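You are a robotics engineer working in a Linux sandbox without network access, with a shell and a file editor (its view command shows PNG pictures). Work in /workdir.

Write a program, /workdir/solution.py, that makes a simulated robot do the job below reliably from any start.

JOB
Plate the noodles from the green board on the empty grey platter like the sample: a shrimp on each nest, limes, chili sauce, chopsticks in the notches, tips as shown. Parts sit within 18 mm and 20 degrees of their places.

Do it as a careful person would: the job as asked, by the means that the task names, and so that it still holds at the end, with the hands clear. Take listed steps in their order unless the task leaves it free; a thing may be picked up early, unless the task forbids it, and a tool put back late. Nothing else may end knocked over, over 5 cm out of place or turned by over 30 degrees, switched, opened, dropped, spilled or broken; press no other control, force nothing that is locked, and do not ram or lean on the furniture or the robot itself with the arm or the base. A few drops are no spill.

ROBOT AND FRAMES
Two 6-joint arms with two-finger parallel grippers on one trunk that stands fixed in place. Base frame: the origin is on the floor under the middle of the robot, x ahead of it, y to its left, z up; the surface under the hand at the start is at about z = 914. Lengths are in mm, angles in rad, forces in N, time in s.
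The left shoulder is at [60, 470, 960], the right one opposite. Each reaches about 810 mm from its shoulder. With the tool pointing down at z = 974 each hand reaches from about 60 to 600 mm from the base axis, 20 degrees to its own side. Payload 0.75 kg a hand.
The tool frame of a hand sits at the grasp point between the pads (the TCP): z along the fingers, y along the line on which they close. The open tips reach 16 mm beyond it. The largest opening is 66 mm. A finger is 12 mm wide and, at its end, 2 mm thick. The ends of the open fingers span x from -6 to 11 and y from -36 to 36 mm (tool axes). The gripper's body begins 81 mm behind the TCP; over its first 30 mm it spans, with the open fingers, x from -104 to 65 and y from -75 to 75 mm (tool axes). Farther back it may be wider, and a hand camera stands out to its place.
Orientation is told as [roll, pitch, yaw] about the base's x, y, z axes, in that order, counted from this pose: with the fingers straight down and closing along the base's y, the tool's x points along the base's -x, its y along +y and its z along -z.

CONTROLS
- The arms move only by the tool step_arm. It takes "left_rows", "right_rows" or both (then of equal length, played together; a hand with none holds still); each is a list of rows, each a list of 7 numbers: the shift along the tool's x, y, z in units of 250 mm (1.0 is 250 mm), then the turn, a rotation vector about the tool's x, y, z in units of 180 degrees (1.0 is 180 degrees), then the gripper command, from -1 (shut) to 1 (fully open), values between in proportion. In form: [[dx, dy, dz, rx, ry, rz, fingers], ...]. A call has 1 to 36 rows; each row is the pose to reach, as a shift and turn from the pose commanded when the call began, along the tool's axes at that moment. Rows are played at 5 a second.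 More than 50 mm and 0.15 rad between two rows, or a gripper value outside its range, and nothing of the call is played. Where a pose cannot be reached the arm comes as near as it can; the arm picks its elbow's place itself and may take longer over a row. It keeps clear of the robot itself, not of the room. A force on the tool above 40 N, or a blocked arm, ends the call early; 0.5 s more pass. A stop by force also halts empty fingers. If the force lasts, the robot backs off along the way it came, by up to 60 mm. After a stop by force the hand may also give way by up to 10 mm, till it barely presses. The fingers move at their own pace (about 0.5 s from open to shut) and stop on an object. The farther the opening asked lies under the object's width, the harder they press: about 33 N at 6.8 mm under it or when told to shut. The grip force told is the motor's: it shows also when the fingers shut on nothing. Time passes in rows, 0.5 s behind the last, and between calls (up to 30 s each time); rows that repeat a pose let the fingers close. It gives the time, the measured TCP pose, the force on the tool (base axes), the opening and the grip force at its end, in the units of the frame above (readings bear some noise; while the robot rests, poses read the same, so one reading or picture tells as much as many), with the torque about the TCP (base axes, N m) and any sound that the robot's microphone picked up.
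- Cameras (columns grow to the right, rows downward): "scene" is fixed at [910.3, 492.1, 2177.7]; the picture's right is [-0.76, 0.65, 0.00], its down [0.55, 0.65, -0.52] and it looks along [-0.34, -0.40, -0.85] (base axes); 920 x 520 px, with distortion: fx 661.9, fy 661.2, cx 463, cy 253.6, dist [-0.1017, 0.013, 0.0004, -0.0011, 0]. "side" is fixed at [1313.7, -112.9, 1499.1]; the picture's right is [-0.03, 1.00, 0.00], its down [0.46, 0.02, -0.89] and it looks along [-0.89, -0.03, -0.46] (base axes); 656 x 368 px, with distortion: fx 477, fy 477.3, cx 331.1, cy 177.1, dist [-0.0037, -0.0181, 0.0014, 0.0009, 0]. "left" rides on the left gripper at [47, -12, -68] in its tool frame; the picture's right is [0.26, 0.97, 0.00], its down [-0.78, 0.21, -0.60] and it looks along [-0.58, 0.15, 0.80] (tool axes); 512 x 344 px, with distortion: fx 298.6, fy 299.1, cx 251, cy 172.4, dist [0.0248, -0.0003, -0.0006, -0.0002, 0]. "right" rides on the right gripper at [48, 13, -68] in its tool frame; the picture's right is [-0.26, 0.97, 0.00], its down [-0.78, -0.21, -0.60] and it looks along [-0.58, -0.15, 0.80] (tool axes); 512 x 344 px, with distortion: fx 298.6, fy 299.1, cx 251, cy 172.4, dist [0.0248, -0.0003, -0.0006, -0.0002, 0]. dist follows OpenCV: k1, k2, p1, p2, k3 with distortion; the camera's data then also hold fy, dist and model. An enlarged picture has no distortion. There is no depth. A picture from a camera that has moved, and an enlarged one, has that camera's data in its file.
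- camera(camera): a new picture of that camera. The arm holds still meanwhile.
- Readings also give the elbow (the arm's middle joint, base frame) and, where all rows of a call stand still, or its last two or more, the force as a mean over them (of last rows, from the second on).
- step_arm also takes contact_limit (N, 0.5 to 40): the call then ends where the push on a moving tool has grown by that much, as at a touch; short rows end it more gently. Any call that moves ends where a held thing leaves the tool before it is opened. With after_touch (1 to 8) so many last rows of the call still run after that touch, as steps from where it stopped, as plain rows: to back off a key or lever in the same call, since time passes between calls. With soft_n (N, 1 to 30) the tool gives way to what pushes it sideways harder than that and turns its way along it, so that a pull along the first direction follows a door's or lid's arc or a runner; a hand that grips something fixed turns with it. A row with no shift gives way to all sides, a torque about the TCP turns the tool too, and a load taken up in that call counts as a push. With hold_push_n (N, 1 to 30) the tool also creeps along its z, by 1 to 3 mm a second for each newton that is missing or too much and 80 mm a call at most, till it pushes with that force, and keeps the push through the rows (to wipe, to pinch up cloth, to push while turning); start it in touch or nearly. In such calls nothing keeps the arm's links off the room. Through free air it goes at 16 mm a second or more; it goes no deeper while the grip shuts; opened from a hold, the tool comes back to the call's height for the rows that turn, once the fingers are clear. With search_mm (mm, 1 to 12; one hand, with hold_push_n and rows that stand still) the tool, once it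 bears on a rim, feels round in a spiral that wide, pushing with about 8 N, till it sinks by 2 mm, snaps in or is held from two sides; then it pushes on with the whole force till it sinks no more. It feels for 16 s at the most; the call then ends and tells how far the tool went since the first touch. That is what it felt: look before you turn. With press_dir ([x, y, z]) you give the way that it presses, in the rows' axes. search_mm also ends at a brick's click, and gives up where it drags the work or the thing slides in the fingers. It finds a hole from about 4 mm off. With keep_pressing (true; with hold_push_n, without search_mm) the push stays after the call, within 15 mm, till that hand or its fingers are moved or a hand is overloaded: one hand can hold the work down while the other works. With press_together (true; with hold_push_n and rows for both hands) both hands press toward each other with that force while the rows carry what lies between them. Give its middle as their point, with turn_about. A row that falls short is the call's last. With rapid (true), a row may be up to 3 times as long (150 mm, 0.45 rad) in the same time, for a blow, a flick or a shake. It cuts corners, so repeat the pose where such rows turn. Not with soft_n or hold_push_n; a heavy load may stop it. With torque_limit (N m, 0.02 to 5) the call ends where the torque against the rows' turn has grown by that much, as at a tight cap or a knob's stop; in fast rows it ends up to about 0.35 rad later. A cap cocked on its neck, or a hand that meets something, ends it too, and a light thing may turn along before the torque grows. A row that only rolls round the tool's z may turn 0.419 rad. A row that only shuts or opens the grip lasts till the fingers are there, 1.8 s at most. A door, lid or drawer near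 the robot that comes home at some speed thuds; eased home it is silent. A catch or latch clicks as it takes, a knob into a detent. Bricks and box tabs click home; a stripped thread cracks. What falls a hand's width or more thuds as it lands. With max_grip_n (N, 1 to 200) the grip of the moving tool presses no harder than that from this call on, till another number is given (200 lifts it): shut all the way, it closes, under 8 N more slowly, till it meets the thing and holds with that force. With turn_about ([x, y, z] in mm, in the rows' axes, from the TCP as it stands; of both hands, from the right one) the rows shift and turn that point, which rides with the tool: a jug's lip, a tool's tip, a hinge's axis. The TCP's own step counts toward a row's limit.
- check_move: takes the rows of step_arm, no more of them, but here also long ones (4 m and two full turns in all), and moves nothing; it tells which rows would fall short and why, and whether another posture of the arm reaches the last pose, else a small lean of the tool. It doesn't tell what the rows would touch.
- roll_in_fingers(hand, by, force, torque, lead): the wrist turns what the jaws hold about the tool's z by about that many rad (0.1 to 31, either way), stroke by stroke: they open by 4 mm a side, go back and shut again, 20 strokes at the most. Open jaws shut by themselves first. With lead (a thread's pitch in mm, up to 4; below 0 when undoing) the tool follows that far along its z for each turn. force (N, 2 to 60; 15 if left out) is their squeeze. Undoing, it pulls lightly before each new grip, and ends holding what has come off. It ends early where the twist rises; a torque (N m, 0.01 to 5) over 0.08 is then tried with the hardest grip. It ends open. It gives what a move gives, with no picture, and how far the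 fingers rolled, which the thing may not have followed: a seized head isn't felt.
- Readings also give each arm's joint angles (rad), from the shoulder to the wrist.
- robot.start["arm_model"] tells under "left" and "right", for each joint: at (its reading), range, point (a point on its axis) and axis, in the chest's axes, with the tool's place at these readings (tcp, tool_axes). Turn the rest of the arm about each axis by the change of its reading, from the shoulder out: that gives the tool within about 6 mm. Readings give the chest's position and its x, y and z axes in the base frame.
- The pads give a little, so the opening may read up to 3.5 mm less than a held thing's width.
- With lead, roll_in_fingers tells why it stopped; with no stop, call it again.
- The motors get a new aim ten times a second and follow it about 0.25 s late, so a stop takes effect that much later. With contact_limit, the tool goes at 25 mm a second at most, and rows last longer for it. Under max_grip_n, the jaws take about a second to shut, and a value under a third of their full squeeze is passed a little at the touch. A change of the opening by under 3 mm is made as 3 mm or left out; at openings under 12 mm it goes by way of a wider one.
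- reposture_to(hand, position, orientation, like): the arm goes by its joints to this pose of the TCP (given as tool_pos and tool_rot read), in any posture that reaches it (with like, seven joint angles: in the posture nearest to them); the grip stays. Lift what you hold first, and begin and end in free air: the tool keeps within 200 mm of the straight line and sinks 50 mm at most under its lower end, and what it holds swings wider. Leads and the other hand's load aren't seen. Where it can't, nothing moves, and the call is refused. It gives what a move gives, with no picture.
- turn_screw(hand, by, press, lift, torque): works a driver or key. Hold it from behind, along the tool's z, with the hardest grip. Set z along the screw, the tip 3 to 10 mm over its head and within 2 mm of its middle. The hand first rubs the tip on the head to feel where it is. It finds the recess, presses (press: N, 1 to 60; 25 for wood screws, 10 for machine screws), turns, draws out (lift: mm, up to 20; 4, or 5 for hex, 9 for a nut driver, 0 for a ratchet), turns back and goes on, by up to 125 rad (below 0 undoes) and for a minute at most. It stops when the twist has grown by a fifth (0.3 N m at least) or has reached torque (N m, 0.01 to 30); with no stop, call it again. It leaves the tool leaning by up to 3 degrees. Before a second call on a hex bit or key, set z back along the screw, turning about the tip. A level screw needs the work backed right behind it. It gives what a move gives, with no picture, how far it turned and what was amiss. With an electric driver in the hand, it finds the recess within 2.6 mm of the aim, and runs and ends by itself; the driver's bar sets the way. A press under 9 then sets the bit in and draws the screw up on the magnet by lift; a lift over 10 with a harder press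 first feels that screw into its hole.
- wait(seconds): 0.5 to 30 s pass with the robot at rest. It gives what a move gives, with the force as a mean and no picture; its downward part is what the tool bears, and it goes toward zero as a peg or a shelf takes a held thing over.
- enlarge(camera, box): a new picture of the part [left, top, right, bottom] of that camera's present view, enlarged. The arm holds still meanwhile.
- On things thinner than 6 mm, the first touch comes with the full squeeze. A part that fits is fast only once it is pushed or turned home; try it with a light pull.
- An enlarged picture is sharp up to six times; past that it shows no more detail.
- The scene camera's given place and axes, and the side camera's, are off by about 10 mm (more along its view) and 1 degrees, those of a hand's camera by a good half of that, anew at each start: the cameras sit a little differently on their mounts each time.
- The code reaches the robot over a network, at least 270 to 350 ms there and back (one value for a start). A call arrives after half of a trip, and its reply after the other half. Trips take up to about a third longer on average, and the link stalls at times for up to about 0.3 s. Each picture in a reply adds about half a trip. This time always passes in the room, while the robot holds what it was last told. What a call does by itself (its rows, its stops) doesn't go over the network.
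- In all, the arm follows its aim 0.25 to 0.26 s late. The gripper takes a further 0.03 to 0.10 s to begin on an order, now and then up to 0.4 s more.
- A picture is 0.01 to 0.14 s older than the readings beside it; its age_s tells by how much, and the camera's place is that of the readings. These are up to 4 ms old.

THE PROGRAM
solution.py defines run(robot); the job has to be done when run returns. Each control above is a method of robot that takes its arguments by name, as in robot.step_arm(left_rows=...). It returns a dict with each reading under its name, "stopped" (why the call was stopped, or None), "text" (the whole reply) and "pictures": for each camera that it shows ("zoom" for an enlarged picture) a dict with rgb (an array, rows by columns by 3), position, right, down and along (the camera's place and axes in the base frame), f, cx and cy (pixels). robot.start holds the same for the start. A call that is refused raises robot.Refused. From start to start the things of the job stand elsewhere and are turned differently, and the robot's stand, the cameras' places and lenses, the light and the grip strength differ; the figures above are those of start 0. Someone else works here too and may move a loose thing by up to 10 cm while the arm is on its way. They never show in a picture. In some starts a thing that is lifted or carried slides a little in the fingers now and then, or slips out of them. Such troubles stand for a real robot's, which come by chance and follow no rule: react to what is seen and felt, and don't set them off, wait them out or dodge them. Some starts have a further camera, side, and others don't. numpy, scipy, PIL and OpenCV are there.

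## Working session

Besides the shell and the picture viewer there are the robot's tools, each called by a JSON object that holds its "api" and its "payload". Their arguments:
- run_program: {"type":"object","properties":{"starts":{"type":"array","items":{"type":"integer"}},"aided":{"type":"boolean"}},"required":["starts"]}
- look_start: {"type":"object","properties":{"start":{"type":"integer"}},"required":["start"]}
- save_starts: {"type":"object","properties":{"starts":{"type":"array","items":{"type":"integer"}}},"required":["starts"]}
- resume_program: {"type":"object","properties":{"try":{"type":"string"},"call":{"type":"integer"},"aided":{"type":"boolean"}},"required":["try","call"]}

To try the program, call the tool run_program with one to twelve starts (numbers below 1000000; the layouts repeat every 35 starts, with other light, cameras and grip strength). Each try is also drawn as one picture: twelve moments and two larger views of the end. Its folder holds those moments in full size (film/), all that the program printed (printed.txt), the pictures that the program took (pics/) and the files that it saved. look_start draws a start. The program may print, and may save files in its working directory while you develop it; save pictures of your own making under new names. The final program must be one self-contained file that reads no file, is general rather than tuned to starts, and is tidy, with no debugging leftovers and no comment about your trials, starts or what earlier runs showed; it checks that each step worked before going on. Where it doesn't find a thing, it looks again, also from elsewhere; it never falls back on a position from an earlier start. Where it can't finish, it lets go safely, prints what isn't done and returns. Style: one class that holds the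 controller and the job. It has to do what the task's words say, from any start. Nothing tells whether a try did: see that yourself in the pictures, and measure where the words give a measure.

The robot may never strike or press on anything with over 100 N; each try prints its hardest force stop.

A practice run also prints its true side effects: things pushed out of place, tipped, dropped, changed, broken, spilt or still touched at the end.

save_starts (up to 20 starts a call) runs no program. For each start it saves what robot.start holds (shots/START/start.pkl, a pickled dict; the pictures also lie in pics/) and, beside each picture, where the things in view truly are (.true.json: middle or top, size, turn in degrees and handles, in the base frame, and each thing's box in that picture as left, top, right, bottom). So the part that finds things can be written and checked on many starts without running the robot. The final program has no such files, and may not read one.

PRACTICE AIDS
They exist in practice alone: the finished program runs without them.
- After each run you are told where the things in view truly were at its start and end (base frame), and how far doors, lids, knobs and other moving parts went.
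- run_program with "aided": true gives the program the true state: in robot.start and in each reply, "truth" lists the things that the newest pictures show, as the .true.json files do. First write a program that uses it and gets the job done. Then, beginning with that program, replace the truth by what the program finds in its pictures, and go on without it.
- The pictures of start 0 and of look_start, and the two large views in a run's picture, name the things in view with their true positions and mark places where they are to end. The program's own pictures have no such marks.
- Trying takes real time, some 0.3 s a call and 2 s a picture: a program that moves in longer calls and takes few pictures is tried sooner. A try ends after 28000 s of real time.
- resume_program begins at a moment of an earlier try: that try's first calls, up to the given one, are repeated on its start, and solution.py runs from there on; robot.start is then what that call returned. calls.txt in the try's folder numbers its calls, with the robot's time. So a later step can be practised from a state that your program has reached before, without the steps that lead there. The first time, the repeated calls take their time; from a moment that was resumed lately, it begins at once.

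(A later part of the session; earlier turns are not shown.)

```bash
cd /workdir; sed -n 292,350p src/a_base.py
```

```text
    rgb, f, centre = picture['rgb'], picture['f'], np.array([picture['cx'], picture['cy']])
    height, width = rgb.shape[:2]
    lens, ideal = ([[f, 0, centre[0]], [0, fy, centre[1]], [0, 0, 1]] for fy in (picture.get('fy', f), f))
    source = cv2.initUndistortRectifyMap(np.array(lens), np.array(picture.get('dist', [0.0] * 5)), None,
                                         np.array(ideal), (width, height), cv2.CV_32FC2)[0]
    axes = Rotation.from_matrix(np.array([picture[name] for name in ('right', 'down', 'along')]).T).as_matrix()
    view = Record(f=f, centre=centre, told=pose(axes, picture['position']),
                  hidden=((source < 2) | (source > (width - 3, height - 3))).any(-1))
    logs = np.log(cv2.GaussianBlur(lookup(rgb.astype(np.float32), source), (0, 0), 0.9) + 6)
    colour = np.dstack([logs[..., 0] - logs[..., 1], logs[..., 1] - logs[..., 2], logs[..., 1]])
    rays = rays_of(view, np.indices((width, height)).T.astype(np.float32)) @ axes.T
    depth = (view.told[2, 3] - COUNTER - 10) / np.maximum(-rays[..., 2], 0.1)
    spots = view.told[:2, 3] + rays[::8, ::8, :2] * depth[::8, ::8, None]
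    view.white = white_balance(colour[::8, ::8][(np.abs(spots - (450, 150)) < (170, 650)).all(-1)], white)
    colour -= view.white.astype(np.float32)
    slope = sum(gain * cv2.Sobel(colour[..., k], -1, d, 1 - d, scale=1 / 8) ** 2
                for k, gain in ((0, 9), (2, 1)) for d in (0, 1))
    texture = np.log(cv2.medianBlur(np.sqrt(slope), 5) * np.sqrt(f / depth).astype(np.float32) + 0.004)
    channels, view.chance = [*cv2.split(colour), texture], {}
    for name, weight, means, deviations, link in COLOURS:
        a, b, light, rough = ((channel - m) / d for channel, m, d in zip(channels, means, deviations))
        distance = (a - link * b) ** 2 / (1 - link ** 2) + b * b + light * light + rough * rough
        peak = float(weight / np.prod(deviations) / np.sqrt(1 - link ** 2))
        view.chance[name] = view.chance.get(name, 0) + peak * np.exp(-0.5 * np.minimum(distance, 80))
    total = sum(view.chance.values()) + 0.003
    view.chance = {name: density / total for name, density in view.chance.items()}
    view.colour, view.black = colour * np.array([1, 1, 0.5], np.float32), logs.max(-1) < 3
    return view


def silhouette(view, shape, placed, margin=0):
    """The pixels that a shape covers; placed is its pose in the camera's frame."""
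    mask = np.zeros(view.hidden.shape, np.uint8)
    for piece in shape.pieces:
        points = transform(placed, piece)
        if (points[:, 2] > 8).sum() > 2:
            hull = cv2.convexHull(np.round(8 * project(view, points[points[:, 2] > 8])).astype(np.int32))
            cv2.fillConvexPoly(mask, hull, 1, shift=3)
            if margin:
                cv2.polylines(mask, [hull], True, 1, 2 * margin, shift=3)
    return mask > 0


def outline(view, shape, placed, hidden, spacing):
    """Points along the visible outline of a shape, in its own frame, and their outward normals in the picture."""
    eye, points, normals = inverse(placed)[:3, 3], [], []
    for piece, planes in zip(shape.pieces, shape.planes):
        axis, rays = -planes[np.argmax(planes @ np.append(eye, 1)), :3], piece - eye
        flat = rays @ null_space([axis]) / np.maximum(rays @ axis, 1e-3)[:, None]
        corners = piece[cv2.convexHull(flat.astype(np.float32), returnPoints=False)[:, 0]]
        sides = np.roll(corners, -1, 0) - corners
        across = np.cross(sides, unit(corners + sides / 2 - eye))
        ends = np.append(0, np.cumsum(np.linalg.norm(across, axis=1)))
        side, share = np.divmod(np.interp(np.arange(spacing / 2, ends[-1], spacing), ends, np.arange(len(ends))), 1)
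        side = side.astype(int)
        points.append(corners[side] + share[:, None] * sides[side])
        normals.append(across[side] * np.sign((across[side] * (points[-1] - piece.mean(0))).sum(1))[:, None])
    points, normals = np.vstack(points), unit(np.vstack(normals) @ placed[:2, :3].T)
    seen = transform(placed, points)
```

```bash
cd /workdir; cat src/c_plan.py src/d_move.py
```

```text
    # -------------------------------------------------------------------------------------- planning

    def obstacles(self, things):
        """Height maps of the trays and these things: with a tight margin, with an easy one, and for travel."""
        return Record(**{name: with_things(self.wider_ground[margin], things, margin) + np.float32(FLOOR_GAP)
                         for name, margin in (('tight', 2), ('easy', 6), ('far', 14))})

    def strain(self, hand, tools, openings, widths, obstacles):
        """The cost of tool poses: infinite out of reach or in collision, else low where upright and roomy."""
        joints = self.joints_for(hand, tools)
        possible = ((joints > JOINT_RANGE[0]) & (joints < JOINT_RANGE[1])).all(-1) & (lean(tools) > np.pi - 1)
        costs, tools, joints = np.full(possible.shape, np.inf), tools[possible], joints[possible]
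        if len(tools):
            openings, widths = (np.broadcast_to(values, possible.shape)[possible] for values in (openings, widths))
            fingers = np.concatenate([fingers_at(tools, openings), fingers_at(tools, widths, FINGER_POINTS[:6])], 1)
            tight, easy, body, far = ((points[..., 2] - height_at(heights, points)).min(-1) for points, heights in (
                (fingers, obstacles.tight), (fingers, obstacles.easy),
                (transform(tools, BODY_POINTS), obstacles.easy), (transform(tools, BODY_POINTS), obstacles.far)))
            cost = ((np.pi - lean(tools)) / 0.6) ** 2 + 4 * np.maximum(0.8 - joints[:, 2], 0) + (joints[:, 5] / 5) ** 2
            costs[possible] = np.where((tight > 0) & (body > 5), cost + (easy < 0) + (far < 15), np.inf)
        return costs

    def holds(self, hand, kind, placed, turns, obstacles, which=slice(None)):
        """For a part at these poses, each grip's cost and tool pose, with the best of the turns."""
        grips = GRIPS[kind]
        tools = (placed[..., None, :, :] @ turns.poses)[..., None, :, :] @ grips.tools[which]
        costs = self.strain(hand, tools, grips.openings[which], grips.widths[which], obstacles) + turns.costs[:, None]
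        return costs.min(-2), np.take_along_axis(tools, costs.argmin(-2)[..., None, :, None, None], -4)[..., 0, :, :, :]

    def pick_costs(self, hand, thing):
        grips = GRIPS[thing.kind]
        costs, tools = self.holds(hand, thing.kind, thing.pose, AS_IT_LIES[thing.kind], self.obstacles(self.others(thing)))
        for failed in self.failed_grips:
            costs = costs + np.exp(-((difference(failed, tools) / np.repeat((25, 0.25), 3)) ** 2).sum(-1))
        if thing.kind == 'lime' and lean(thing.pose) > 0.1:
            costs = costs + 2 * SHOVE_COST * (grips.heights > 0)
        return costs + grips.costs, tools

    def put_costs(self, hand, kind, goal, things):
        return self.holds(hand, kind, goal, LEEWAY[kind], self.obstacles(things))[0]

    def free_spots(self, kind, others):
        """Poses between the arms at which a part can be set down for a while, and their costs."""
        shape, spots = KINDS[kind].shape, grid(np.arange(300, 561, 15), np.arange(-210, 211, 15), (0,))
        distance = np.max([np.linalg.norm((spots - shoulder(hand))[:, :2], axis=1) for hand in SIDE], 0)
        angles = np.radians([0] if KINDS[kind].round else range(0, 360, 20))
        poses, base = pose(about(Z, angles), spots[:, None]), shape.points[shape.normals[:, 2] < -0.5]
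        feet = transform(poses, base[::len(base) // 30])
        level = height_at(self.wider_ground[6], feet).max(-1)
        borne = (height_at(-grown(-self.ground, 6), feet) == level[..., None]).mean(-1)
        free = height_at(with_things(np.zeros_like(self.ground), others, 20), feet).max(-1) == 0
        poses[..., 2, 3] = level - shape.skin[:, 2].min()
        room = height_at(self.room, feet).min(-1)
        costs = 4 * (1 - borne) + 0.6 * (level == COUNTER) + np.maximum(60 - room, 0) / 20
        costs = np.where(free & (borne > 0.75) & (room > (15 if kind == 'stick' else 35)), costs, np.inf)
        order, chosen = np.argsort(costs.min(1) + distance / 30), []
        for k in order[np.isfinite(costs.min(1)[order])]:
            if len(chosen) < 16 and all(np.linalg.norm(spots[k] - spots[other]) > 25 for other in chosen):
                chosen.append(k)
        usable = np.isfinite(costs[chosen])
        return poses[chosen][usable], costs[chosen][usable]

    def by_spots(self, hand, kind, costs, spots, obstacles):
        """For each spot, the least cost of a move between it and the pose that these grip costs are for."""
        costs = np.where((GRIPS[kind].heights > FLOOR_GAP) | (kind == 'lime'), costs, np.inf)
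        order = np.argsort(costs)
        firsts = np.sort(np.unique(GRIPS[kind].families[order], return_index=True)[1])
        which = order[firsts][np.isfinite(costs[order[firsts]])][:30]
        if not len(which) or not len(spots):
            return np.full(len(spots), np.inf)
        return (self.holds(hand, kind, spots, FOR_A_WHILE[kind], obstacles, which)[0] + costs[which]).min(-1)

    def route(self, thing, goal):
        """The best next move toward a goal: straight there, or to a free spot from which another grip gets there."""
        kind, others = thing.kind, self.others(thing)
        picks = {hand: self.pick_costs(hand, thing)[0] for hand in SIDE}
        puts = {hand: self.put_costs(hand, kind, goal, others) for hand in SIDE}
        moves = [Record(cost=(picks[hand] + puts[hand]).min(), hand=hand, goal=goal) for hand in SIDE]
        if min(move.cost for move in moves) > RELAY_COST:
            obstacles = self.obstacles(others)
            spots, costs = self.free_spots(kind, others)
            costs = costs + np.min([self.by_spots(hand, kind, puts[hand] + GRIPS[kind].costs, spots, obstacles)
                                    for hand in SIDE], 0)
            for hand in SIDE if len(spots) else ():
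                total = costs + self.by_spots(hand, kind, picks[hand], spots, obstacles)
                moves.append(Record(cost=total.min() + RELAY_COST, hand=hand, goal=spots[total.argmin()]))
        move = min(moves, key=lambda move: move.cost)
        move.thing, move.final, move.path = thing, move.goal is goal, None
        best_pick, best_put = (min(costs.min() for costs in table.values()) for table in (picks, puts))
        if kind in ('lime', 'shrimp') and np.isfinite(best_put) and (np.isinf(move.cost) or best_pick > SHOVE_COST):
            return self.plan_shove(thing) or move
        return move

    def plan_shove(self, thing):
        """A push with the inside of a finger that takes a thing onto level, open ground, and never up a step. Or None."""
        middle, others = thing.pose[:3, 3], self.others(thing)
        skin, obstacles = KINDS[thing.kind].shape.skin @ thing.pose[:3, :3].T, self.obstacles(others)
        crowd, level, moves = with_things(self.ground, others, 5), height_at(self.ground, middle + skin).max(), []
        tilts, flips = np.radians(grid(TILTS[::2], (0, 180))).T
        for angle, length in product(np.radians(range(0, 360, 15)), (25, 35, 45, 60)):
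            way = about(Z, angle) @ Y
            end, swept = middle + length * way, middle + skin + np.linspace(8, length, 8)[:, None, None] * way
            uneven = [np.ptp(height_at(crowd, end + scale * skin)) > 1 for scale in (1.15, 1.5, 1.9)]
            room = height_at(self.room, end[None])[0]
            if uneven[0] or room < 30 or height_at(crowd, swept).max() > level:
                continue
            back, front = (skin @ way).min(), (skin @ way).max()
            opening = min(front - back + 14, OPEN)
            steps = np.linspace((front + back) / 2, back + length + opening / 2, 10)
            axes = about(Z, angle) @ about(Y, tilts) @ DOWN @ about(Z, flips)
            tools = pose(axes[:, None], middle + np.outer(steps, way)) @ pose(position=-TIP)
            fingers = fingers_at(tools, opening)
            tools = shifted(tools, ((height_at(self.wider_ground[6], fingers) - fingers[..., 2]).max(-1) + 2.5)[..., None] * Z)
            remote = min(np.linalg.norm((end - shoulder(hand))[:2]) for hand in SIDE)
            cost = SHOVE_COST + length / 40 + 0.6 * sum(uneven) + max(remote - 560, 0) / 25 + max(60 - room, 0) / 15
            for hand in SIDE:
                costs = self.strain(hand, tools, opening, opening, obstacles).max(-1)
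                moves.append(Record(cost=cost + costs.min(), hand=hand, thing=thing, path=tools[costs.argmin()], opening=opening))
        return min((move for move in moves if np.isfinite(move.cost)), key=lambda move: move.cost, default=None)

    def choose_grip(self, move, near=None):
        """The best grip for a move, if possible close to a tool pose that was chosen before. None if it is a bad one."""
        thing = move.thing
        costs, tools = self.pick_costs(move.hand, thing)
        costs = costs + self.put_costs(move.hand, thing.kind, move.goal, self.others(thing))
        if near is not None:
            costs = costs + np.minimum(2 * np.linalg.norm(difference(near, tools)[:, 3:], axis=1), 1)
        k, grips = costs.argmin(), GRIPS[thing.kind]
        return Record(tool=tools[k], width=grips.widths[k], opening=grips.openings[k]) if costs[k] < move.cost + 5 else None

    def places(self):
        """The sample's places on the empty platter (the farthest a little nearer), each with the thing that fills it."""
        places = []
        for kind, x, y, degrees in SAMPLE:
            ideal = self.tray('platter') @ pose(about(Z, np.radians(degrees)), (x, y, 0))
            inward = min(((shoulder(hand) - ideal[:3, 3]) * (1, 1, 0) for hand in SIDE), key=np.linalg.norm)
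            nearer = 0 if kind == 'stick' else np.clip((np.linalg.norm(inward) - 630) / 6, 0, 9)
            place = Record(kind=kind, ideal=ideal, pose=shifted(ideal, nearer * unit(inward)), ready=True)
            if kind == 'shrimp':
                nest = next(other.thing for other in places if np.linalg.norm((other.pose - place.pose)[:2, 3]) < 5)
                place.ready = nest is not None
                place.pose[:2, 3] = nest.pose[:2, 3] if nest else place.pose[:2, 3]
            place.pose = lowered(KINDS[kind].shape, place.pose, self.support(kind) if place.ready else self.ground + 30)
            place.thing = next((thing for thing in self.things if self.fills(thing, place)), None)
            places.append(place)
        return places

    @staticmethod
    def fills(thing, place):
        if thing.kind != place.kind or not place.ready:
            return False
        offset = inverse(place.pose) @ thing.pose
        if thing.kind == 'stick':
            ends = transform(offset, np.outer((-1, 1), 82 * Y))
            return np.abs(ends[:, 0]).max() < 4 and offset[1, 1] > 0 and abs(offset[1, 3]) < 11
        turned = 0 if KINDS[thing.kind].round else abs(heading(offset))
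        return (np.linalg.norm(offset[:3, 3]) < 11 and np.linalg.norm((thing.pose - place.ideal)[:2, 3]) < 15
                and turned < np.radians(15) and lean(offset) < 0.3)

    def ease(self, place, things):
        return min((self.put_costs(hand, place.kind, place.pose, things) + GRIPS[place.kind].costs).min() for hand in SIDE)

    def next_move(self, places):
        """Follow the task's order, but put off a part that keeps failing or would be badly in the way of a later one."""
        done = [place.thing for place in places if place.thing]
        empty = [place for place in places if not place.thing]
        costs = [self.ease(place, done) for place in empty]
        kinds = sorted(KINDS, key=lambda name: self.tries[name] // (7 * KINDS[name].count))
        queue = [place for _, place in sorted(zip(costs, empty), key=lambda pair: (kinds.index(pair[1].kind), -pair[0]))]
        for strict in (True, False):
            for place in queue:
                added = [place] + [other for other in empty if not other.ready and
                                   np.linalg.norm((other.pose - place.pose)[:2, 3]) < 5]
                if not place.ready or strict and any(
                        self.ease(other, done + added) > cost + 2.5 for other, cost in zip(empty, costs)
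                        if 5 < np.linalg.norm((other.pose - place.pose)[:2, 3]) < 170):
                    continue
                loose = [thing for thing in self.things if thing.kind == place.kind and not any(thing is t for t in done)]
                moves = [self.route(thing, place.pose) for thing in loose if self.is_free(place, thing)]
                move = min(moves, key=lambda move: move.cost, default=None)
                if move and np.isfinite(move.cost):
                    return move
        return None

    def is_free(self, place, thing):
        """Whether nothing but this thing lies on a place."""
        points = transform(place.pose, KINDS[place.kind].shape.skin)
        heights = with_things(np.zeros_like(self.ground), self.others(thing))
        return (height_at(heights, points) < points[:, 2] + 4).all()

    # -------------------------------------------------------------------------------------- moving

    def within_reach(self, hand, tools):
        """The poses, drawn toward the shoulder as far as the arm's length and the wrist's bend ask."""
        for _ in range(15):
            wrist = wrist_of(hand, tools) - self.state[SLOT[hand, 'base']]
            too_far = np.linalg.norm(wrist[..., :2], axis=-1) - np.sqrt(STRETCH ** 2 - wrist[..., 2] ** 2)
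            too_bent = self.joints_for(hand, tools)[..., 4] - (JOINT_STOPS[1, 4] - 0.04)
            pull = np.where(too_far > 0.1, too_far, np.maximum(110 * too_bent, 0))
            if pull.max() < 0.1:
                break
            tools = shifted(tools, -pull[..., None] * unit(wrist * (1, 1, 0)))
        return tools

    def play(self, hand, aims, **limits):
        """Command these joint angles, one in each row. Gives whether all were played."""
        for first in range(0, len(aims), 36):
            steps = difference(tool_of(hand, self.aim[hand]), tool_of(hand, np.array(aims[first:first + 36])))
            rows = np.c_[steps / np.repeat((250, np.pi), 3), np.full(len(steps), self.grip[hand])]
            try:
                self.readings = self.robot.step_arm(**{hand + '_rows': rows.tolist()}, **limits)
            except self.robot.Refused:
                return False
            self.aim[hand] = aims[first + len(steps) - 1]
            if self.readings['stopped'] or 'out of reach' in self.readings['text']:
                self.aim[hand], self.aim_spread[hand] = joints_of(hand, self.read_tool(hand)), AIM_SPREAD
                return False
        return True

    def move(self, hand, waypoints, pace, touching=False):
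        """Lead the tool on straight lines through true poses, at a pace in mm a row. Gives whether it was not stopped.

        Each joint's aim is set ahead by its sag and its friction. What is left of an error corrects the next
        aims, unless the move is meant to end in a touch.
        """
        path, aims = [], [self.aim[hand]]
        for start, end in zip([self.tool(hand), *waypoints], waypoints):
            step = difference(start, end)
            count = int(max(np.linalg.norm(step[:3]) / pace, np.linalg.norm(step[3:]) / min(pace / 200, 0.13))) + 1
            path.extend(start @ twist(np.outer(np.arange(1, count + 1) / count, step)))
        joints = before = joints_of(hand, self.read_tool(hand))
        lead = self.aim[hand] + slack(hand, joints)[0] - joints
        way = np.unwrap([joints, *self.joints_for(hand, self.within_reach(hand, np.array(path)))], axis=0)
        for wanted in way[1:].clip(*JOINT_STOPS):
            sag, band = slack(hand, wanted)
            moving = np.abs(wanted - joints) > 4e-4
            lead = np.where(moving, np.sign(wanted - joints) * band, np.clip(lead, -band, band))
            joints = np.where(moving, wanted, joints)
            aims.extend(in_rows(hand, aims[-1], joints - sag + lead))
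        if not self.play(hand, aims[1:]):
            return False
        if not touching:
            self.learn_aim(hand, joints_of(hand, self.read_tool(hand)) - joints, joints != before)
        return True

    def learn_aim(self, hand, error, driven):
        """Rows count from a commanded pose that is not told. Estimate it from the joints' errors (a Kalman step)."""
        def corrected(step):
            return joints_of(hand, MIDDLE @ twist(step) @ inverse(MIDDLE) @ tool_of(hand, self.aim[hand]))
        slopes = (corrected(1e-5 * np.eye(6)) - corrected(np.zeros(6))).T / 1e-5
        spread, noise = self.aim_spread[hand] + AIM_DRIFT, np.diag(np.where(driven, 1, 25) * JOINT_SCATTER ** 2)
        total = slopes @ spread @ slopes.T + noise
        total += noise * max(error @ np.linalg.solve(total, error) / 12 - 1, 0)
        gain = spread @ slopes.T @ np.linalg.inv(total)
        self.aim[hand], self.aim_spread[hand] = corrected(gain @ error), spread - gain @ slopes @ spread

    def miss(self, hand, target):
        """How far the tool is from a target."""
        return np.linalg.norm(self.tool(hand)[:3, 3] - self.within_reach(hand, target)[:3, 3])

    def settle(self, hand, target, pace):
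        """Go to the target and correct what is left of an error. Gives whether the tool got there."""
        for attempt in range(3):
            if not self.move(hand, [target], pace) or self.miss(hand, target) > 8:
                return False
            if self.miss(hand, target) < 1.5:
                break
        return self.miss(hand, target) < 3.5

    def upward_push(self, hand):
        """The push from below on the tool as the shoulder feels it: of all joints, it shows the least friction."""
        arm = (self.tool(hand)[:3, 3] - shoulder(hand)) / 1000
        moment = np.cross(arm, self.readings[hand + '_contact_force']) + self.readings[hand + '_ft_torque']
        return np.cross(Z, moment) @ arm / (arm[:2] @ arm[:2])

    def touch_down(self, hand, target):
        """Go on a little past the target, until the floor is felt. Gives whether the tool was not stopped."""
        for depth in range(1, 8):
            if not self.move(hand, [shifted(target, -depth * Z)], 3, touching=True):
                return False
            if self.upward_push(hand) > 3.5:
                break
        return True

    def set_fingers(self, hand, opening, **limits):
        self.grip[hand] = 2 * opening / OPEN - 1
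        self.play(hand, [self.aim[hand]] * 2, **limits)
        return self.readings[hand + '_gripper_width']

    def headroom(self, hand, tools, heights):
        """How far the hand and its load are above the height map at these poses."""
        opening = max(self.readings[hand + '_gripper_width'], (self.grip[hand] + 1) * OPEN / 2)
        points = [fingers_at(tools, opening), transform(tools, BODY_POINTS)]
        if self.held:
            points.append(transform(tools @ self.held.in_hand, KINDS[self.held.kind].shape.skin))
        points = np.concatenate(points, -2)
        return (points[..., 2] - height_at(heights, points)).min(-1)

    def travel(self, hand, target, pace=36):
        """Rise as far as things on the way ask, swing over by the joints with the load level, and come down.

        Gives whether the tool got there.
        """
        heights = self.obstacles(self.things).far
        for attempt in range(3):
            start = self.tool(hand)
            ends = joints_of(hand, np.array([start, self.within_reach(hand, target)]))
            swing = np.linalg.norm(target[:3, 3] - start[:3, 3]) / pace + np.abs(ends[1] - ends[0]).max() / 0.2
            arc = tool_of(hand, np.linspace(*ends, int(swing) + 2))
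            for _ in range(3 if self.held else 0):
                ups = (arc @ self.held.in_hand)[:, :3, 2]
                arc[:, :3, :3] = turn(np.cross(ups, unit(np.linspace(ups[0], ups[-1], len(arc))))) @ arc[:, :3, :3]
            for _ in range(2):
                arc = self.within_reach(hand, arc)
                needed = arc[:, 2, 3] + np.maximum(12 - self.headroom(hand, arc, heights), 0)
                arc[:, 2, 3] = (needed - 0.4 * np.linalg.norm(arc[:, None, :2, 3] - arc[:, :2, 3], axis=-1)).max(1)
            easy_start = shifted(start, min(8, arc[0, 2, 3] - start[2, 3]) * Z)
            easy_end = shifted(target, min(10, arc[-1, 2, 3] - target[2, 3]) * Z)
            if self.move(hand, [easy_start, *arc, easy_end, target], pace) and self.miss(hand, target) < 7:
                return True
            if self.held and not self.still_holds(hand):
                break
        return False

    def still_holds(self, hand):
        """Whether the fingers are still as far apart as the held part keeps them."""
        return self.set_fingers(hand, 0) > 0.6 * self.held.width

    def park(self, hand):
        """Take an empty hand out of the scene camera's view and out of the other arm's way."""
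        target = pose(about(Z, -0.9 * SIDE[hand]) @ DOWN, (250, -700 * SIDE[hand], 1140))
        if self.miss(hand, target) > 40:
            self.travel(hand, target, 42)
```

```bash
cd /workdir; cat src/e_job.py; cat dev/harness.py; cat dev/bm.py dev/sh.py dev/mk.sh
```

```text
    # -------------------------------------------------------------------------------------- looking

    def zoom_on(self, name, margin):
        """An enlarged view of a tray, the things nearest to it and a margin."""
        points = np.vstack([transform(self.tray(name), grid(*np.outer(TRAY_SIZE[name], (-0.5, 0.5)), (20,))),
                            *(transform(thing.pose, 0.7 * KINDS[thing.kind].shape.skin)
                              for thing in self.things if self.nearest_tray(thing) == name)])
        return self.picture('scene', (points[:, None] + margin * np.array([X, -X, Y, -Y])).reshape(-1, 3))

    def view_pose(self, hand, spot, roll, tilt):
        """A pose from which the hand's camera sees a spot on the counter."""
        bearing = np.arctan2(*(spot[:2] - shoulder(hand)[:2])[::-1])
        axes = about(Z, bearing) @ about(Y, -tilt) @ DOWN @ about(Z, roll)
        sight = axes @ unit(np.array([-0.4, 0, 1]))
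        return self.within_reach(hand, pose(axes, np.append(spot[:2], COUNTER) + 150 * sight / sight[2]))

    def calibrate(self):
        """Find the trays, and fit the cameras and the arms to their outlines in views from all sides."""
        self.grip = dict.fromkeys(SIDE, 1.0)
        for hand in SIDE:
            self.park(hand)
        whole = self.picture('scene')
        if not all(self.find_tray(whole, name) for name in TRAYS):
            return False
        views = [self.zoom_on(name, 70) for name in TRAYS]
        for hand, name in (('left', 'board'), ('right', 'platter')):
            for roll, tilt, along in ((-2.3, 0.5, 90), (-1.4, 0, -90), (-0.5, 0.3, 60), (0.4, 0, -60), (1.3, 0.5, 90),
                                      (2.2, 0.1, -90), (0.8, 0.6, None)):
                spot = (transform(self.tray(name), along * X[None])[0] if along else
                        (self.tray('board')[:3, 3] + self.tray('platter')[:3, 3]) / 2)
                self.travel(hand, self.view_pose(hand, spot, roll * SIDE[hand], tilt), 42)
                views.append(self.picture(hand))
            self.park(hand)
            if not self.fit_fingers(hand, views[-7:]):
                return False
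        wrong = self.fit_trays(views, (35, 30, 25, 25, 20, 15, 12, 10, 8, 6, 5, 4, 3, 3, 2, 2, 1.5))
        self.spread *= 6
        whole.pose = self.camera(whole, self.state)
        self.find_front_edge(whole)
        self.orient_board(views[1])
        self.weigh_notches(views[0])
        return len(wrong) < 6 and not any(sight.view.name == 'scene' for sight in wrong)

    def survey(self):
        """Bring all knowledge up to date from the scene camera, with both arms out of its way."""
        for hand in SIDE:
            self.park(hand)
        for margin in (50, 140):
            for name in TRAYS:
                for moved in self.observe(self.zoom_on(name, margin)):
                    self.find_tray(self.picture('scene'), moved)
                    self.fit_trays([self.zoom_on(moved, 70)], (15, 12, 10, 8, 6, 5, 4, 3, 2, 1.5))
                    self.observe(self.zoom_on(moved, margin))
            if not self.missing():
                return

    def search(self):
        """Look round the trays from close by, until all parts are known."""
        for hand, name in (('left', 'board'), ('right', 'platter')):
            for x, y in ((-1, -1), (0, -1), (1, -1), (1, 1), (0, 1), (-1, 1)):
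                if self.missing():
                    spot = transform(self.tray(name), np.array([[150 * x, 0.4 * TRAY_SIZE[name][1] * y, 0]]))[0]
                    self.travel(hand, self.view_pose(hand, spot, self.rng.uniform(-1, 1), 0.3))
                    self.look(hand)
            self.park(hand)

    def look(self, hand, focus=None):
        """Learn from the hand's camera. Gives the names of the trays that are not where they were."""
        view = self.picture(hand)
        if self.held and self.held.kind != 'stick':
            self.check_held(view)
        return self.observe(view, focus)

    def check_held(self, view):
        """Measure how the part sits between the fingers. (A chopstick is squared up by them.)"""
        thing, tool = self.held, view.pose @ inverse(self.eye(view.name, self.state))
        expected, back = tool @ thing.in_hand, inverse(view.pose)
        evidence = evidence_for(view, thing.kind, view.hidden)
        area = agreement(view, thing.kind, evidence, back @ expected)[1] * (1 - NEUTRAL)

        def judge(poses):
            change = difference(thing.in_hand, inverse(tool) @ poses)
            doubt = 0.006 * np.linalg.norm(change * (1, 1, 4, 30, 30, 20), axis=-1)
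            return poses, agreement(view, thing.kind, evidence, back @ poses)[0] / area - doubt
        play = KINDS[thing.kind].play + (0, 0, 3, 0, 0, 0)
        thing.pose = climb(judge, expected[None], 0.6 * play, 10, self.rng)[0]
        self.polish(view, thing, view.hidden)
        thing.match = self.quality(view, thing, view.hidden)[1]
        thing.in_hand = inverse(tool) @ thing.pose

    # -------------------------------------------------------------------------------------- the job

    def approach(self, move):
        """Bring the hand over a thing and look at it from there, until the grip is settled. Gives that grip, or None."""
        hand, thing, grip = move.hand, move.thing, self.choose_grip(move)
        for attempt in range(4):
            before, self.grip[hand] = grip, 2 * grip.opening / OPEN - 1
            if not self.travel(hand, grip.tool @ pose(position=-48 * Z)):
                self.failed_grips.append(grip.tool)
                return None
            self.look(hand, thing)
            grip = self.choose_grip(move, before.tool) if self.knows(thing) else None
            if grip is None:
                break
            change = difference(before.tool, grip.tool)
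            if np.linalg.norm(change[:3]) < 8 and np.linalg.norm(change[3:]) < 0.25:
                return grip
        self.failed_grips.append(before.tool)
        return None

    def pick(self, move):
        """Take a thing and try the grip with a short lift. Gives whether it is in the hand."""
        hand, thing, grip = move.hand, move.thing, self.approach(move)
        if grip is None:
            return False
        self.grip[hand] = 2 * grip.opening / OPEN - 1
        tips = fingers_at(grip.tool, grip.opening)
        touch = thing.kind == 'lime' and (tips[:, 2] - height_at(self.ground, tips)).min() < FLOOR_GAP + 1
        if (self.move(hand, [grip.tool @ pose(position=-36 * Z)], 8) and self.settle(hand, shifted(grip.tool, 2 * touch * Z), 6)
                and (not touch or self.touch_down(hand, grip.tool))):
            thing.width, start = self.set_fingers(hand, 0, max_grip_n=GRIP_FORCE[thing.kind]), self.tool(hand)
            if abs(thing.width + 1 - grip.width) < 0.1 * grip.width + 3:
                self.move(hand, [shifted(start, 9 * Z)], 3)
                if self.set_fingers(hand, 0) > thing.width - 1.5:
                    self.things, self.held = self.others(thing), thing
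                    thing.origin, thing.in_hand = start, inverse(grip.tool) @ thing.pose
                    thing.in_hand[[0, 2], 3] = (inverse(start) @ thing.pose)[[0, 2], 3]
                    return True
                if self.readings[hand + '_gripper_width'] > 0.6 * thing.width:
                    self.move(hand, [shifted(start, 2 * Z)], 3, touching=True)
        self.failed_grips.append(grip.tool)
        self.let_go(hand, grip.opening)
        return False

    def shove(self, move):
        """Push a thing along a planned path, if a close look finds it where it was taken to be."""
        hand, thing, before = move.hand, move.thing, move.thing.pose
        self.grip[hand] = 2 * move.opening / OPEN - 1
        if self.travel(hand, move.path[0] @ pose(position=-48 * Z)):
            self.look(hand, thing)
            if self.knows(thing) and np.linalg.norm(difference(before, thing.pose) * (1, 1, 1, 12, 12, 12)) < 6:
                if self.move(hand, [move.path[0] @ pose(position=-36 * Z)], 8) and self.settle(hand, move.path[0], 6):
                    self.move(hand, move.path[1:], 5, touching=True)
                    self.move(hand, [move.path[-2]], 5, touching=True)
                self.things = self.others(thing)
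                self.let_go(hand, move.opening)

    def let_go(self, hand, opening):
        """Open the fingers and draw them back along their length."""
        self.held = None
        self.set_fingers(hand, opening)
        self.move(hand, [self.tool(hand) @ pose(position=-back * Z) for back in (12, 50)], 10)

    def put_pose(self, hand, goal):
        """The best tool pose that sets the held part down on a goal, or None."""
        thing, width = self.held, self.readings[hand + '_gripper_width']
        turns, drops = LEEWAY[thing.kind], np.array([0, 1, 2, 3.5, 5])
        tools = shifted((goal @ turns.poses @ inverse(thing.in_hand))[:, None], np.outer(drops, Z))
        costs = self.strain(hand, tools, min(width + 11, OPEN), width, self.obstacles(self.things))
        costs = costs + turns.costs[:, None] + 0.7 * drops
        return tools.reshape(-1, 4, 4)[costs.argmin()] if np.isfinite(costs).any() else None

    def carry(self, hand, goal):
        """Bring the held part over a goal and check there how it sits in the fingers. Gives the tool's last pose, or None."""
        tool = self.put_pose(hand, goal)
        for attempt in range(4):
            if tool is None or not self.travel(hand, shifted(tool, 14 * Z), 24):
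                break
            trays = {name: self.tray(name) for name in TRAYS}
            name = self.nearest_tray(Record(pose=goal))
            if name in self.look(hand):
                break
            goal = self.tray(name) @ inverse(trays[name]) @ goal
            before, tool = tool, self.put_pose(hand, goal)
            if tool is not None and np.linalg.norm(difference(before, tool) * (1, 1, 1, 40, 40, 40)) < 14:
                return tool
        return None

    def put(self, move):
        """Set the held part down on its goal or, where that fails, back where it was."""
        hand, thing = move.hand, self.held
        tool = self.carry(hand, move.goal)
        if tool is None and self.still_holds(hand):
            self.failed_grips.append(thing.origin)
            tool = shifted(thing.origin, Z)
            self.travel(hand, shifted(tool, 14 * Z), 24)
        if tool is not None and self.settle(hand, shifted(tool, 6 * Z), 6):
            self.move(hand, [shifted(tool, -Z)], 3, touching=True)
        if self.readings[hand + '_gripper_width'] > 0.6 * thing.width:
            thing.pose = levelled(KINDS[thing.kind].shape, self.tool(hand) @ thing.in_hand, self.support(thing.kind))
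            self.things.append(thing)
        self.let_go(hand, min(thing.width + 11, OPEN))
        self.look(hand, thing)

    def work(self):
        """Gives the places that are still empty at the end."""
        if not any(self.calibrate() for attempt in range(2)):
            return self.places()
        if self.notch_vote < 0:
            self.state[SLOT['platter']][2] += np.pi
            self.map_ground()
        searches = 0
        for attempt in range(80):
            self.survey()
            places = self.places()
            move = self.next_move(places)
            if move is None:
                if all(place.thing for place in places) or searches == 3:
                    break
                searches += 1
                self.search()
                continue
            self.tries[move.thing.kind] += 1
            if move.path is not None:
                self.shove(move)
            elif self.pick(move):
                self.put(move)
        return [place for place in places if not place.thing]


def run(robot):
    empty = Plater(robot).work()
    print('Not done: ' + ', '.join(place.kind for place in empty) if empty else 'All parts are plated.')
"""development wrapper: logs everything, the controller itself never sees the truth"""
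import pickle,time,traceback,sys
from sol import *
import sol,viz
np.set_printoptions(linewidth=220,suppress=True,precision=1)
NAME={'noodle nest':'nest','jumbo shrimp':'shrimp','lime wedge':'lime','chili sauce dish':'dish','red chopstick':'stick'}
class Log:
    def __init__(s,robot,start=None):
        s.r=robot; s.start=start or robot.start; s.Refused=robot.Refused; s.n=0; s.truth=s.start.get('truth'); s.f=open('log.pkl','wb'); pickle.dump(('start',{},s.start),s.f); s.t0=time.time()
    def __getattr__(s,name):
        def f(**k):
            r=getattr(s.r,name)(**k); s.n+=1; q=dict(r); q['pictures']={}
            for c,p in r.get('pictures',{}).items():
                q['pictures'][c]=dict(p,rgb=cv2.imencode('.png',p['rgb'])[1]); s.truth=r.get('truth')
            pickle.dump((name,k,q),s.f); s.f.flush(); return r
        return f
OUT=None
def say(*a):
    global OUT
    OUT=OUT or open('dbg.txt','w'); print(*a,file=OUT,flush=True)
class Dbg(Plater):
    mv=None; sights=()
    def play(s,hand,aims,**k):
        s.mv=s.mv or open('moves.pkl','wb'); s.played=aims; return super().play(hand,aims,**k)
    def tag(s): return f"[{s.robot.n} {s.readings['t']:.0f}s]"
    def move(s,hand,w,pace,**k):
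        q0=joints_of(hand,s.read_tool(hand)); a0=s.aim[hand]; s.played=[]; ok=super().move(hand,w,pace,**k); pickle.dump(dict(hand=hand,q0=q0,a0=a0,aims=np.array(s.played),a1=s.aim[hand],q1=joints_of(hand,s.read_tool(hand)),ok=ok,pace=pace,held=s.held and s.held.kind,n=s.robot.n),s.mv); s.mv.flush(); T=s.within_reach(hand,w[-1]); M=s.tool(hand)
        say(s.tag(),'   move',hand[0],pace,'to',T[:3,3],'err',M[:3,3]-T[:3,3],f'{np.degrees(np.linalg.norm(difference(T,M)[3:])):.1f}',f'up {s.upward_push(hand):.1f}','w',s.readings[hand+'_gripper_width'],s.readings[hand+'_finger_force'],(s.readings['stopped'] or '')[:70],'SHORT'*('out of reach' in s.readings['text']),s.readings.get('sound') or s.readings.get('sounds') or ''); return ok
    def set_fingers(s,hand,o,**k):
        w=super().set_fingers(hand,o,**k); say(s.tag(),'   fingers',round(o,1),'->',w,s.readings[hand+'_finger_force'],(s.readings['stopped'] or '')[:60]); return w
    def cmp(s,t):
        T=[x for x in s.robot.truth or [] if NAME.get(x['name'])==t.kind]
        if not T: return ''
        G=s.gauge(); p=transform(G,t.pose[None,:3,3])[0]; x=min(T,key=lambda x:np.linalg.norm(p-x['centre']))
        return f"err {p-x['centre']} yaw {0 if KINDS[t.kind].round else np.degrees(wrapped(np.arctan2(t.pose[1,0],t.pose[0,0])+heading(G)-np.radians(x['yaw']))):.0f} tilt {np.degrees(lean(t.pose)):.0f}/{x['tilt']}"
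    def gauge(s):
        s.tt=getattr(s,'tt',{})
        for x in (s.robot.start.get('truth') or [])*(not s.tt)+(s.robot.truth or []): s.tt[x['name']]=np.array(x['centre'],float)
        try: A=np.array([s.tt['oblong platter'],s.tt['garnish board']])[:,:2]
        except KeyError: return np.eye(4)
        B=np.array([s.tray('platter')[:2,3],s.tray('board')[:2,3]]); a=np.arctan2(*(A[1]-A[0])[::-1])-np.arctan2(*(B[1]-B[0])[::-1]); R=about(Z,a)
        return pose(R,np.append(A.mean(0),0)-R@np.append(B.mean(0),0))
    def observe(s,view,*a,**k):
        old={id(t):(t,t.pose.copy()) for t in s.things}; w=super().observe(view,*a,**k); o=[]
        for t in s.things:
            if id(t) not in old: o.append(f'\n        NEW {t.kind} {t.pose[:3,3]} m{t.match:.2f} e{t.edge:.2f} {s.cmp(t)}')
            else:
                d=difference(old.pop(id(t))[1],t.pose); d[5]*=not KINDS[t.kind].round
                if np.linalg.norm(d[:3])>2.5 or np.linalg.norm(d[3:])>.15 or t is getattr(s,'focus',None) and view.name!='scene': o.append(f'\n        upd {t.kind} {t.pose[:3,3]} by {np.linalg.norm(d[:3]):.1f}/{np.degrees(np.linalg.norm(d[3:])):.0f} m{t.match:.2f} e{t.edge:.2f} {s.cmp(t)}')
        for t,p in old.values(): o.append(f'\n        LOST {t.kind} {p[:3,3]} m{t.match:.2f}')
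        say(s.tag(),'  see',view.name,' '.join(f'{x.name[0]}{x.share*10:.0f}' for x in s.sights if x.share==x.share),'WRONG'*len(w),*o)
        cv2.imwrite(f'v{s.robot.n:03d}.jpg',viz.draw(s,view),[1,85]); return w
    def check_held(s,view):
        old=s.held.in_hand; super().check_held(view); d=difference(old,s.held.in_hand); say(s.tag(),'  held',s.held.kind,'shift(tool)',s.held.in_hand[:3,3]-old[:3,3],'turn',np.degrees(old[:3,:3]@d[3:]),f'm{s.held.match:.2f} e{s.held.edge:.2f}',s.cmp(s.held))
    def calibrate(s):
        ok=super().calibrate(); G=s.gauge(); say(s.tag(),'calibrated',ok,'vote',round(s.notch_vote,1),' '.join(f'{x.name[0]}{x.share*10:.0f}' for x in s.sights if x.share==x.share),'gauge',G[:2,3],'edge',np.polyval(s.front_edge,[-300,100,500]),*[np.degrees(s.state[SLOT[h,'joints']]) for h in SIDE]); return ok
    def dump(s):
        D={k:v for k,v in s.__dict__.items() if k not in('robot','mv','sights','ground','wider_ground','focus','room','fits')}
        D['things']=[Record(**{k:(None if k=='view' else v) for k,v in t.__dict__.items()}) for t in s.things]
        D['readings']={k:v for k,v in s.readings.items() if k!='pictures'}; D['n']=s.robot.n; D['truth']=s.robot.truth
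        pickle.dump(D,open(f'st{s.robot.n:03d}.pkl','wb'))
    @classmethod
    def resumed(cls,robot,folder,n):
        import lg
        D=pickle.load(open(f'/workdir/runs/{folder}/st{n:03d}.pkl','rb')); start=pickle.load(open(f'/workdir/runs/{folder}/log.pkl','rb'))[2]
        robot=Log(robot,start); robot.n=D.pop('n'); robot.truth=D.pop('truth'); s=cls(robot); s.__dict__.update(D); s.map_ground(); return s
    def next_move(s,places):
        s.dump(); t0=time.time(); m=super().next_move(places); say(s.tag(),'PLACES',''.join('x' if p.thing else '-' for p in places),'missing',s.missing(),f'real {time.time()-s.robot.t0:.0f}s')
        if m: s.focus=m.thing; say(s.tag(),'MOVE',m.thing.kind,m.hand,'shove' if m.path is not None else 'final' if m.final else 'relay',f'cost {m.cost:.1f}',m.thing.pose[:3,3],f'lean {np.degrees(lean(m.thing.pose)):.0f}','->',(m.goal if m.path is None else m.path[-1])[:3,3],s.cmp(m.thing))
        return m
    def choose_grip(s,m,near=None):
        g=super().choose_grip(m,near); say(s.tag(),'  grip',g and f'w{g.width} tilt {180-np.degrees(lean(g.tool)):.0f} at {g.tool[:3,3]}'); return g
    def pick(s,m):
        ok=super().pick(m)
        if not ok: say(s.tag(),'PICK FAILED')
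        return ok
def run(robot,cls=Dbg):
    try:
        P=cls(Log(robot)); e=P.work(); print('empty:',[p.kind for p in e or []]); say('END',[p.kind for p in e or []])
    except Exception: say(traceback.format_exc()); print(traceback.format_exc()[-600:])
# perception benchmark on logged runs: python bm.py <mode> <kind> <run prefix> ; mode: lean | all
from replay import *
import re,glob,os
from multiprocessing import Pool
def truth_of(s,kind): return [x for x in s.robot.truth or [] if NAME.get(x['name'])==kind]
def err(s,t,x):
    G=s.gauge(); p=transform(G,t.pose[None,:3,3])[0]; P=G@t.pose; flip=x['tilt']>=75 and t.kind=='lime'
    if flip or (t.kind=='lime' and lean(P)>1.3):
        F=pose(position=-np.array([0,12.3,10.4]))@pose(about(np.array([0,np.cos(np.pi/6),.5]),np.pi))@pose(position=np.array([0,12.3,10.4]))
        P=min((P,P@F),key=lambda P:abs(np.degrees(lean(P))-x['tilt']))
    dy=0 if KINDS[t.kind].round else np.degrees(wrapped(np.arctan2(P[1,0],P[0,0])-np.radians(x['yaw'])))
    dt=np.degrees(lean(P))-x['tilt']
    if t.kind=='stick' and x['tilt']>45: dt=0; dy=np.nan
    return np.array([*(P[:3,3]-x['centre']),dy,dt])
def job(a):
    d,mode,kind=a; f=os.path.basename(d); T=open(d+'/dbg.txt').read(); out=[]; R=Replay(f); seen=set()
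    for b in re.split(r'\n(?=\[\d+ \d+s\] MOVE )',T)[1:]:
        h=b.split('\n')[0].split(); n=int(h[0][1:]); D=pickle.load(open(f'{d}/st{n:03d}.pkl','rb')); D.pop('n'); D.pop('truth')
        def fresh():
            R.truth=None; s=Dbg(R); s.__dict__.update(pickle.loads(pickle.dumps(D))); s.map_ground(); s.rng=np.random.default_rng(int(os.environ.get('SEED',0))); return s
        hand=re.search(r'\[(\d+) \d+s\]   see (left|right)',b); views=[n-1,n]+([int(hand[1])] if hand and h[3]==kind else [])
        for k in views:
            if R.L[k][0] not in('camera','enlarge'): continue
            X=[x for x in R.L[k][2].get('truth') or [] if NAME.get(x['name'])==kind]; cam=R.L[k][1]['camera']
            X=[x for x in X if (mode=='all' or 5<x['tilt']<110) and (cam,tuple(x['centre'])) not in seen]
            if not X: continue
            s=fresh(); v=view_at(s,k)
            if s.fit_trays([v],(4,3,2,1.5)) and cam=='scene': continue
            t0=time.time(); s.tt={x['name']:np.array(x['centre'],float) for x in R.start['truth']+R.truth}
            if f[-3:]=='236' and k>512: continue
            if cam=='scene':
                X=[x for x in X if (lambda p:(p>40).all() and (p<np.array(v.hidden.shape[::-1])-40).all())(project(v,transform(inverse(v.pose)@inverse(s.gauge()),np.array([x['centre']],float)))[0])]
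                if not X: continue
                s.things=[t for t in s.things if t.kind!=kind]; s.missing=lambda s=s:[kind]*(sum(t.kind==kind for t in s.things)<KINDS[kind].count); s.detect(v); C=[t for t in s.things if t.kind==kind]
            else:
                p=np.array(re.search(r'\[ *([-\d.]+) +([-\d.]+) +([-\d.]+) *\] lean',b).groups(),float); t=min((t for t in s.things if t.kind==kind),key=lambda t:np.linalg.norm(t.pose[:3,3]-p))
                X=[x for x in X if np.linalg.norm(err(s,t,x)[:3])<20]
                s.track(v,t,True); C=[t]*s.knows(t)
            for x in X:
                seen.add((cam,tuple(x['centre']))); t=min(C,key=lambda t:np.linalg.norm(err(s,t,x)[:3]),default=None); e=err(s,t,x) if t else np.full(5,99.)
                out.append((f[-3:],k,cam[0],x['tilt'],e,getattr(t,'match',0),getattr(t,'edge',0),time.time()-t0))
    return out
if __name__=='__main__':
    mode,kind=sys.argv[1:3]; ds=sorted(sum([glob.glob(f'/workdir/runs/{a}*') for a in sys.argv[3:]],[]))
    O=sum(Pool(2).map(job,[(d,mode,kind) for d in ds],1),[])
    bad=lambda o: np.linalg.norm(o[4][:3])>3.5 or abs(o[4][3])>8 or abs(o[4][4])>7
    for o in O:
        if bad(o) and not os.environ.get('Q'): print(*o[:5],f'm{o[5]:.2f} e{o[6]:.2f}')
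    for c in('s','lr'):
        Q=[o for o in O if o[2] in c]; E=np.array([o[4] for o in Q])
        if Q: print(c,len(Q),'bad',sum(map(bad,Q)),'median',np.nanmedian(abs(E),0),'p90',np.nanpercentile(abs(E),90,axis=0),f'{np.mean([o[7] for o in Q]):.2f}s')
# python sh.py kind run:n ... -> crops of from-scratch detection
from bm import *
from mont import mont
def prep(f,k):
    d=glob.glob(f'/workdir/runs/*{f}')[-1]; ns=sorted(int(x[-7:-4]) for x in glob.glob(d+'/st*.pkl')); R=Replay(os.path.basename(d)); cam=R.L[k][1]['camera']
    n=min(n for n in ns if n>=k) if cam=='scene' else max(n for n in ns if n<k)
    s=restored(os.path.basename(d),n,Dbg); v=view_at(s,k); s.fit_trays([v],(4,3,2,1.5)); s.tt={x['name']:np.array(x['centre'],float) for x in R.start['truth']+s.robot.truth}
    return s,v,s.robot.get(k)['pictures'].popitem()[1]['rgb']
if __name__=='__main__':
  kind=sys.argv[1]; ims=[]
  for a in sys.argv[2:]:
    f,k=a.split(':'); s,v,rgb=prep(f,int(k)); old=[t for t in s.things if t.kind==kind]; s.things=[t for t in s.things if t.kind!=kind]; s.missing=lambda s=s:[kind]*(sum(t.kind==kind for t in s.things)<KINDS[kind].count)
    L=s.locate; F=[]
    def loc(*x,**y): t=L(*x,**y); F.append(t); return t
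    s.locate=loc; s.detect(v); im=rgb[...,::-1].copy()
    for t in F:
        print(a,t.pose[:3,3],f'lean {np.degrees(lean(t.pose)):.0f} v{t.visible:.2f} m{t.match:.2f} e{t.edge:.2f} s{t.score:.2f}',s.knows(t),s.cmp(t))
        pl=inverse(v.pose)@t.pose
        for p in project(v,transform(pl,outline(v,KINDS[kind].shape,pl,v.hidden,3)[0])): cv2.circle(im,tuple(np.round(p).astype(int)),0,(255,0,255) if s.knows(t) else (255,255,0),1)
    for t in old:
        if s.quality(v,t,v.hidden)[0]>.9: t=s.polish(v,t,s.cover(v,s.in_front(v,t))); print('   old',t.pose[:3,3],f'v{t.visible:.2f} m{t.match:.2f} e{t.edge:.2f} s{t.score:.2f}',s.cmp(t))
    ev=(np.clip(evidence_for(v,kind,v.hidden)[...,0],0,1)*255).astype(np.uint8)
    ims+=[im[:380,100:800],cv2.cvtColor(ev,cv2.COLOR_GRAY2BGR)[:380,100:800]] if os.environ.get('EV') else [im]
  cv2.imwrite('/tmp/m.png',mont(ims,2))
#!/bin/bash
cd /workdir/src; cat $(ls [a-z]_*.py) > ../dev/sol.py
```

```bash
cd /workdir; diff src/b_see.py src_v2/b_see.py | grep '^>' | cut -c3- 
```

```text
    def judge(self, view, kind, hidden, near):
        """A function that lays poses of a part down and tells how well they match the picture."""
        evidence, heights, back = evidence_for(view, kind, hidden), self.support(kind), inverse(view.pose)
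        area = agreement(view, kind, evidence, back @ near)[1].mean() * (1 - NEUTRAL)

        def judge(poses):
            poses = lowered(KINDS[kind].shape, poses, heights)
            rise = poses[..., 2, 3] - near[..., 2, 3].mean()
            return poses, agreement(view, kind, evidence, back @ poses)[0] / area - 0.015 * rise
        return judge

        """Fit a thing's outline. Gives the share of it that was found."""
        thing.edge = sight.share
        return np.nan_to_num(sight.share)
    def track(self, view, focus):
        """Refine the thing in focus. Follow other things that have clearly moved, and drop those that are gone."""
        for thing in list(self.things):
            hidden, before = self.cover(view, self.in_front(view, thing)), thing.pose
            visible, match = self.quality(view, thing, hidden)
            distance = np.linalg.norm(before[:3, 3] - view.pose[:3, 3])
            shown = visible > (0.3 if view.name == 'scene' else 0.85) and self.quality(view, thing, view.hidden)[0] > 0.97
            if not (visible > 0.12 if thing is focus else shown) or distance > view.f / 0.8:
                continue
            judge = self.judge(view, thing.kind, hidden, before)
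            moved = Record(kind=thing.kind, pose=climb(judge, before[None], KINDS[thing.kind].play * 0.6, 7, self.rng)[0])
            new_visible, new_match = self.quality(view, moved, hidden)
            if new_match * new_visible > (match + 0.08) * visible:
                thing.pose, match = moved.pose, new_match
            thing.match = match
            if match < (0.25 if thing.kind == 'nest' else 0.5):
                self.things = self.others(thing)
                continue
            self.polish(view, thing, hidden)
            old, new = project(view, transform(inverse(view.pose) @ np.array([before, thing.pose]), KINDS[thing.kind].shape.skin))
            if thing is not focus and np.linalg.norm(new - old, axis=1).max() * distance / view.f < 3.5:
                thing.pose = before
                hidden, found = self.cover(view, others + [self.held] * bool(self.held), 1), []
                for starts in next(guesses, ()) if name in self.missing() else ():
                    judge = self.judge(view, name, hidden, starts)
                    thing = Record(kind=name, pose=climb(judge, starts, KINDS[name].play, 12, self.rng)[0])
                    visible, thing.match = self.quality(view, thing, hidden)
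                    if visible > 0.5 and thing.match > 0.7 and self.quality(view, thing, view.frame)[0] > 0.85:
                        edge = self.polish(view, thing, self.cover(view, self.in_front(view, thing)))
                        found += [(thing.match + edge, thing)] * bool(edge > 0.25)
                if found:
                    self.things.append(max(found, key=lambda pair: pair[0])[1])
        """For each likely place of a part, as seen from above, yield groups of starting poses."""
                yield pose(about(Z, np.array([angle, angle + np.pi])), spot - np.outer((0, 50), about(Z, angle)[:, 1]))[:, None]
                yield pose(about(Z, np.linspace(0, 2 * np.pi, 2 if kind.round else 8, endpoint=False)), spot)[None]
    def observe(self, view, focus=None):
        """Learn all that a view shows. Gives the names of the trays that are not where they were."""
        moved = [sight.name for sight in self.fit_trays([view], (4, 3, 2, 1.5))]
        if not moved or view.name != 'scene':
            self.track(view, focus)
            self.detect(view)
        return moved
```

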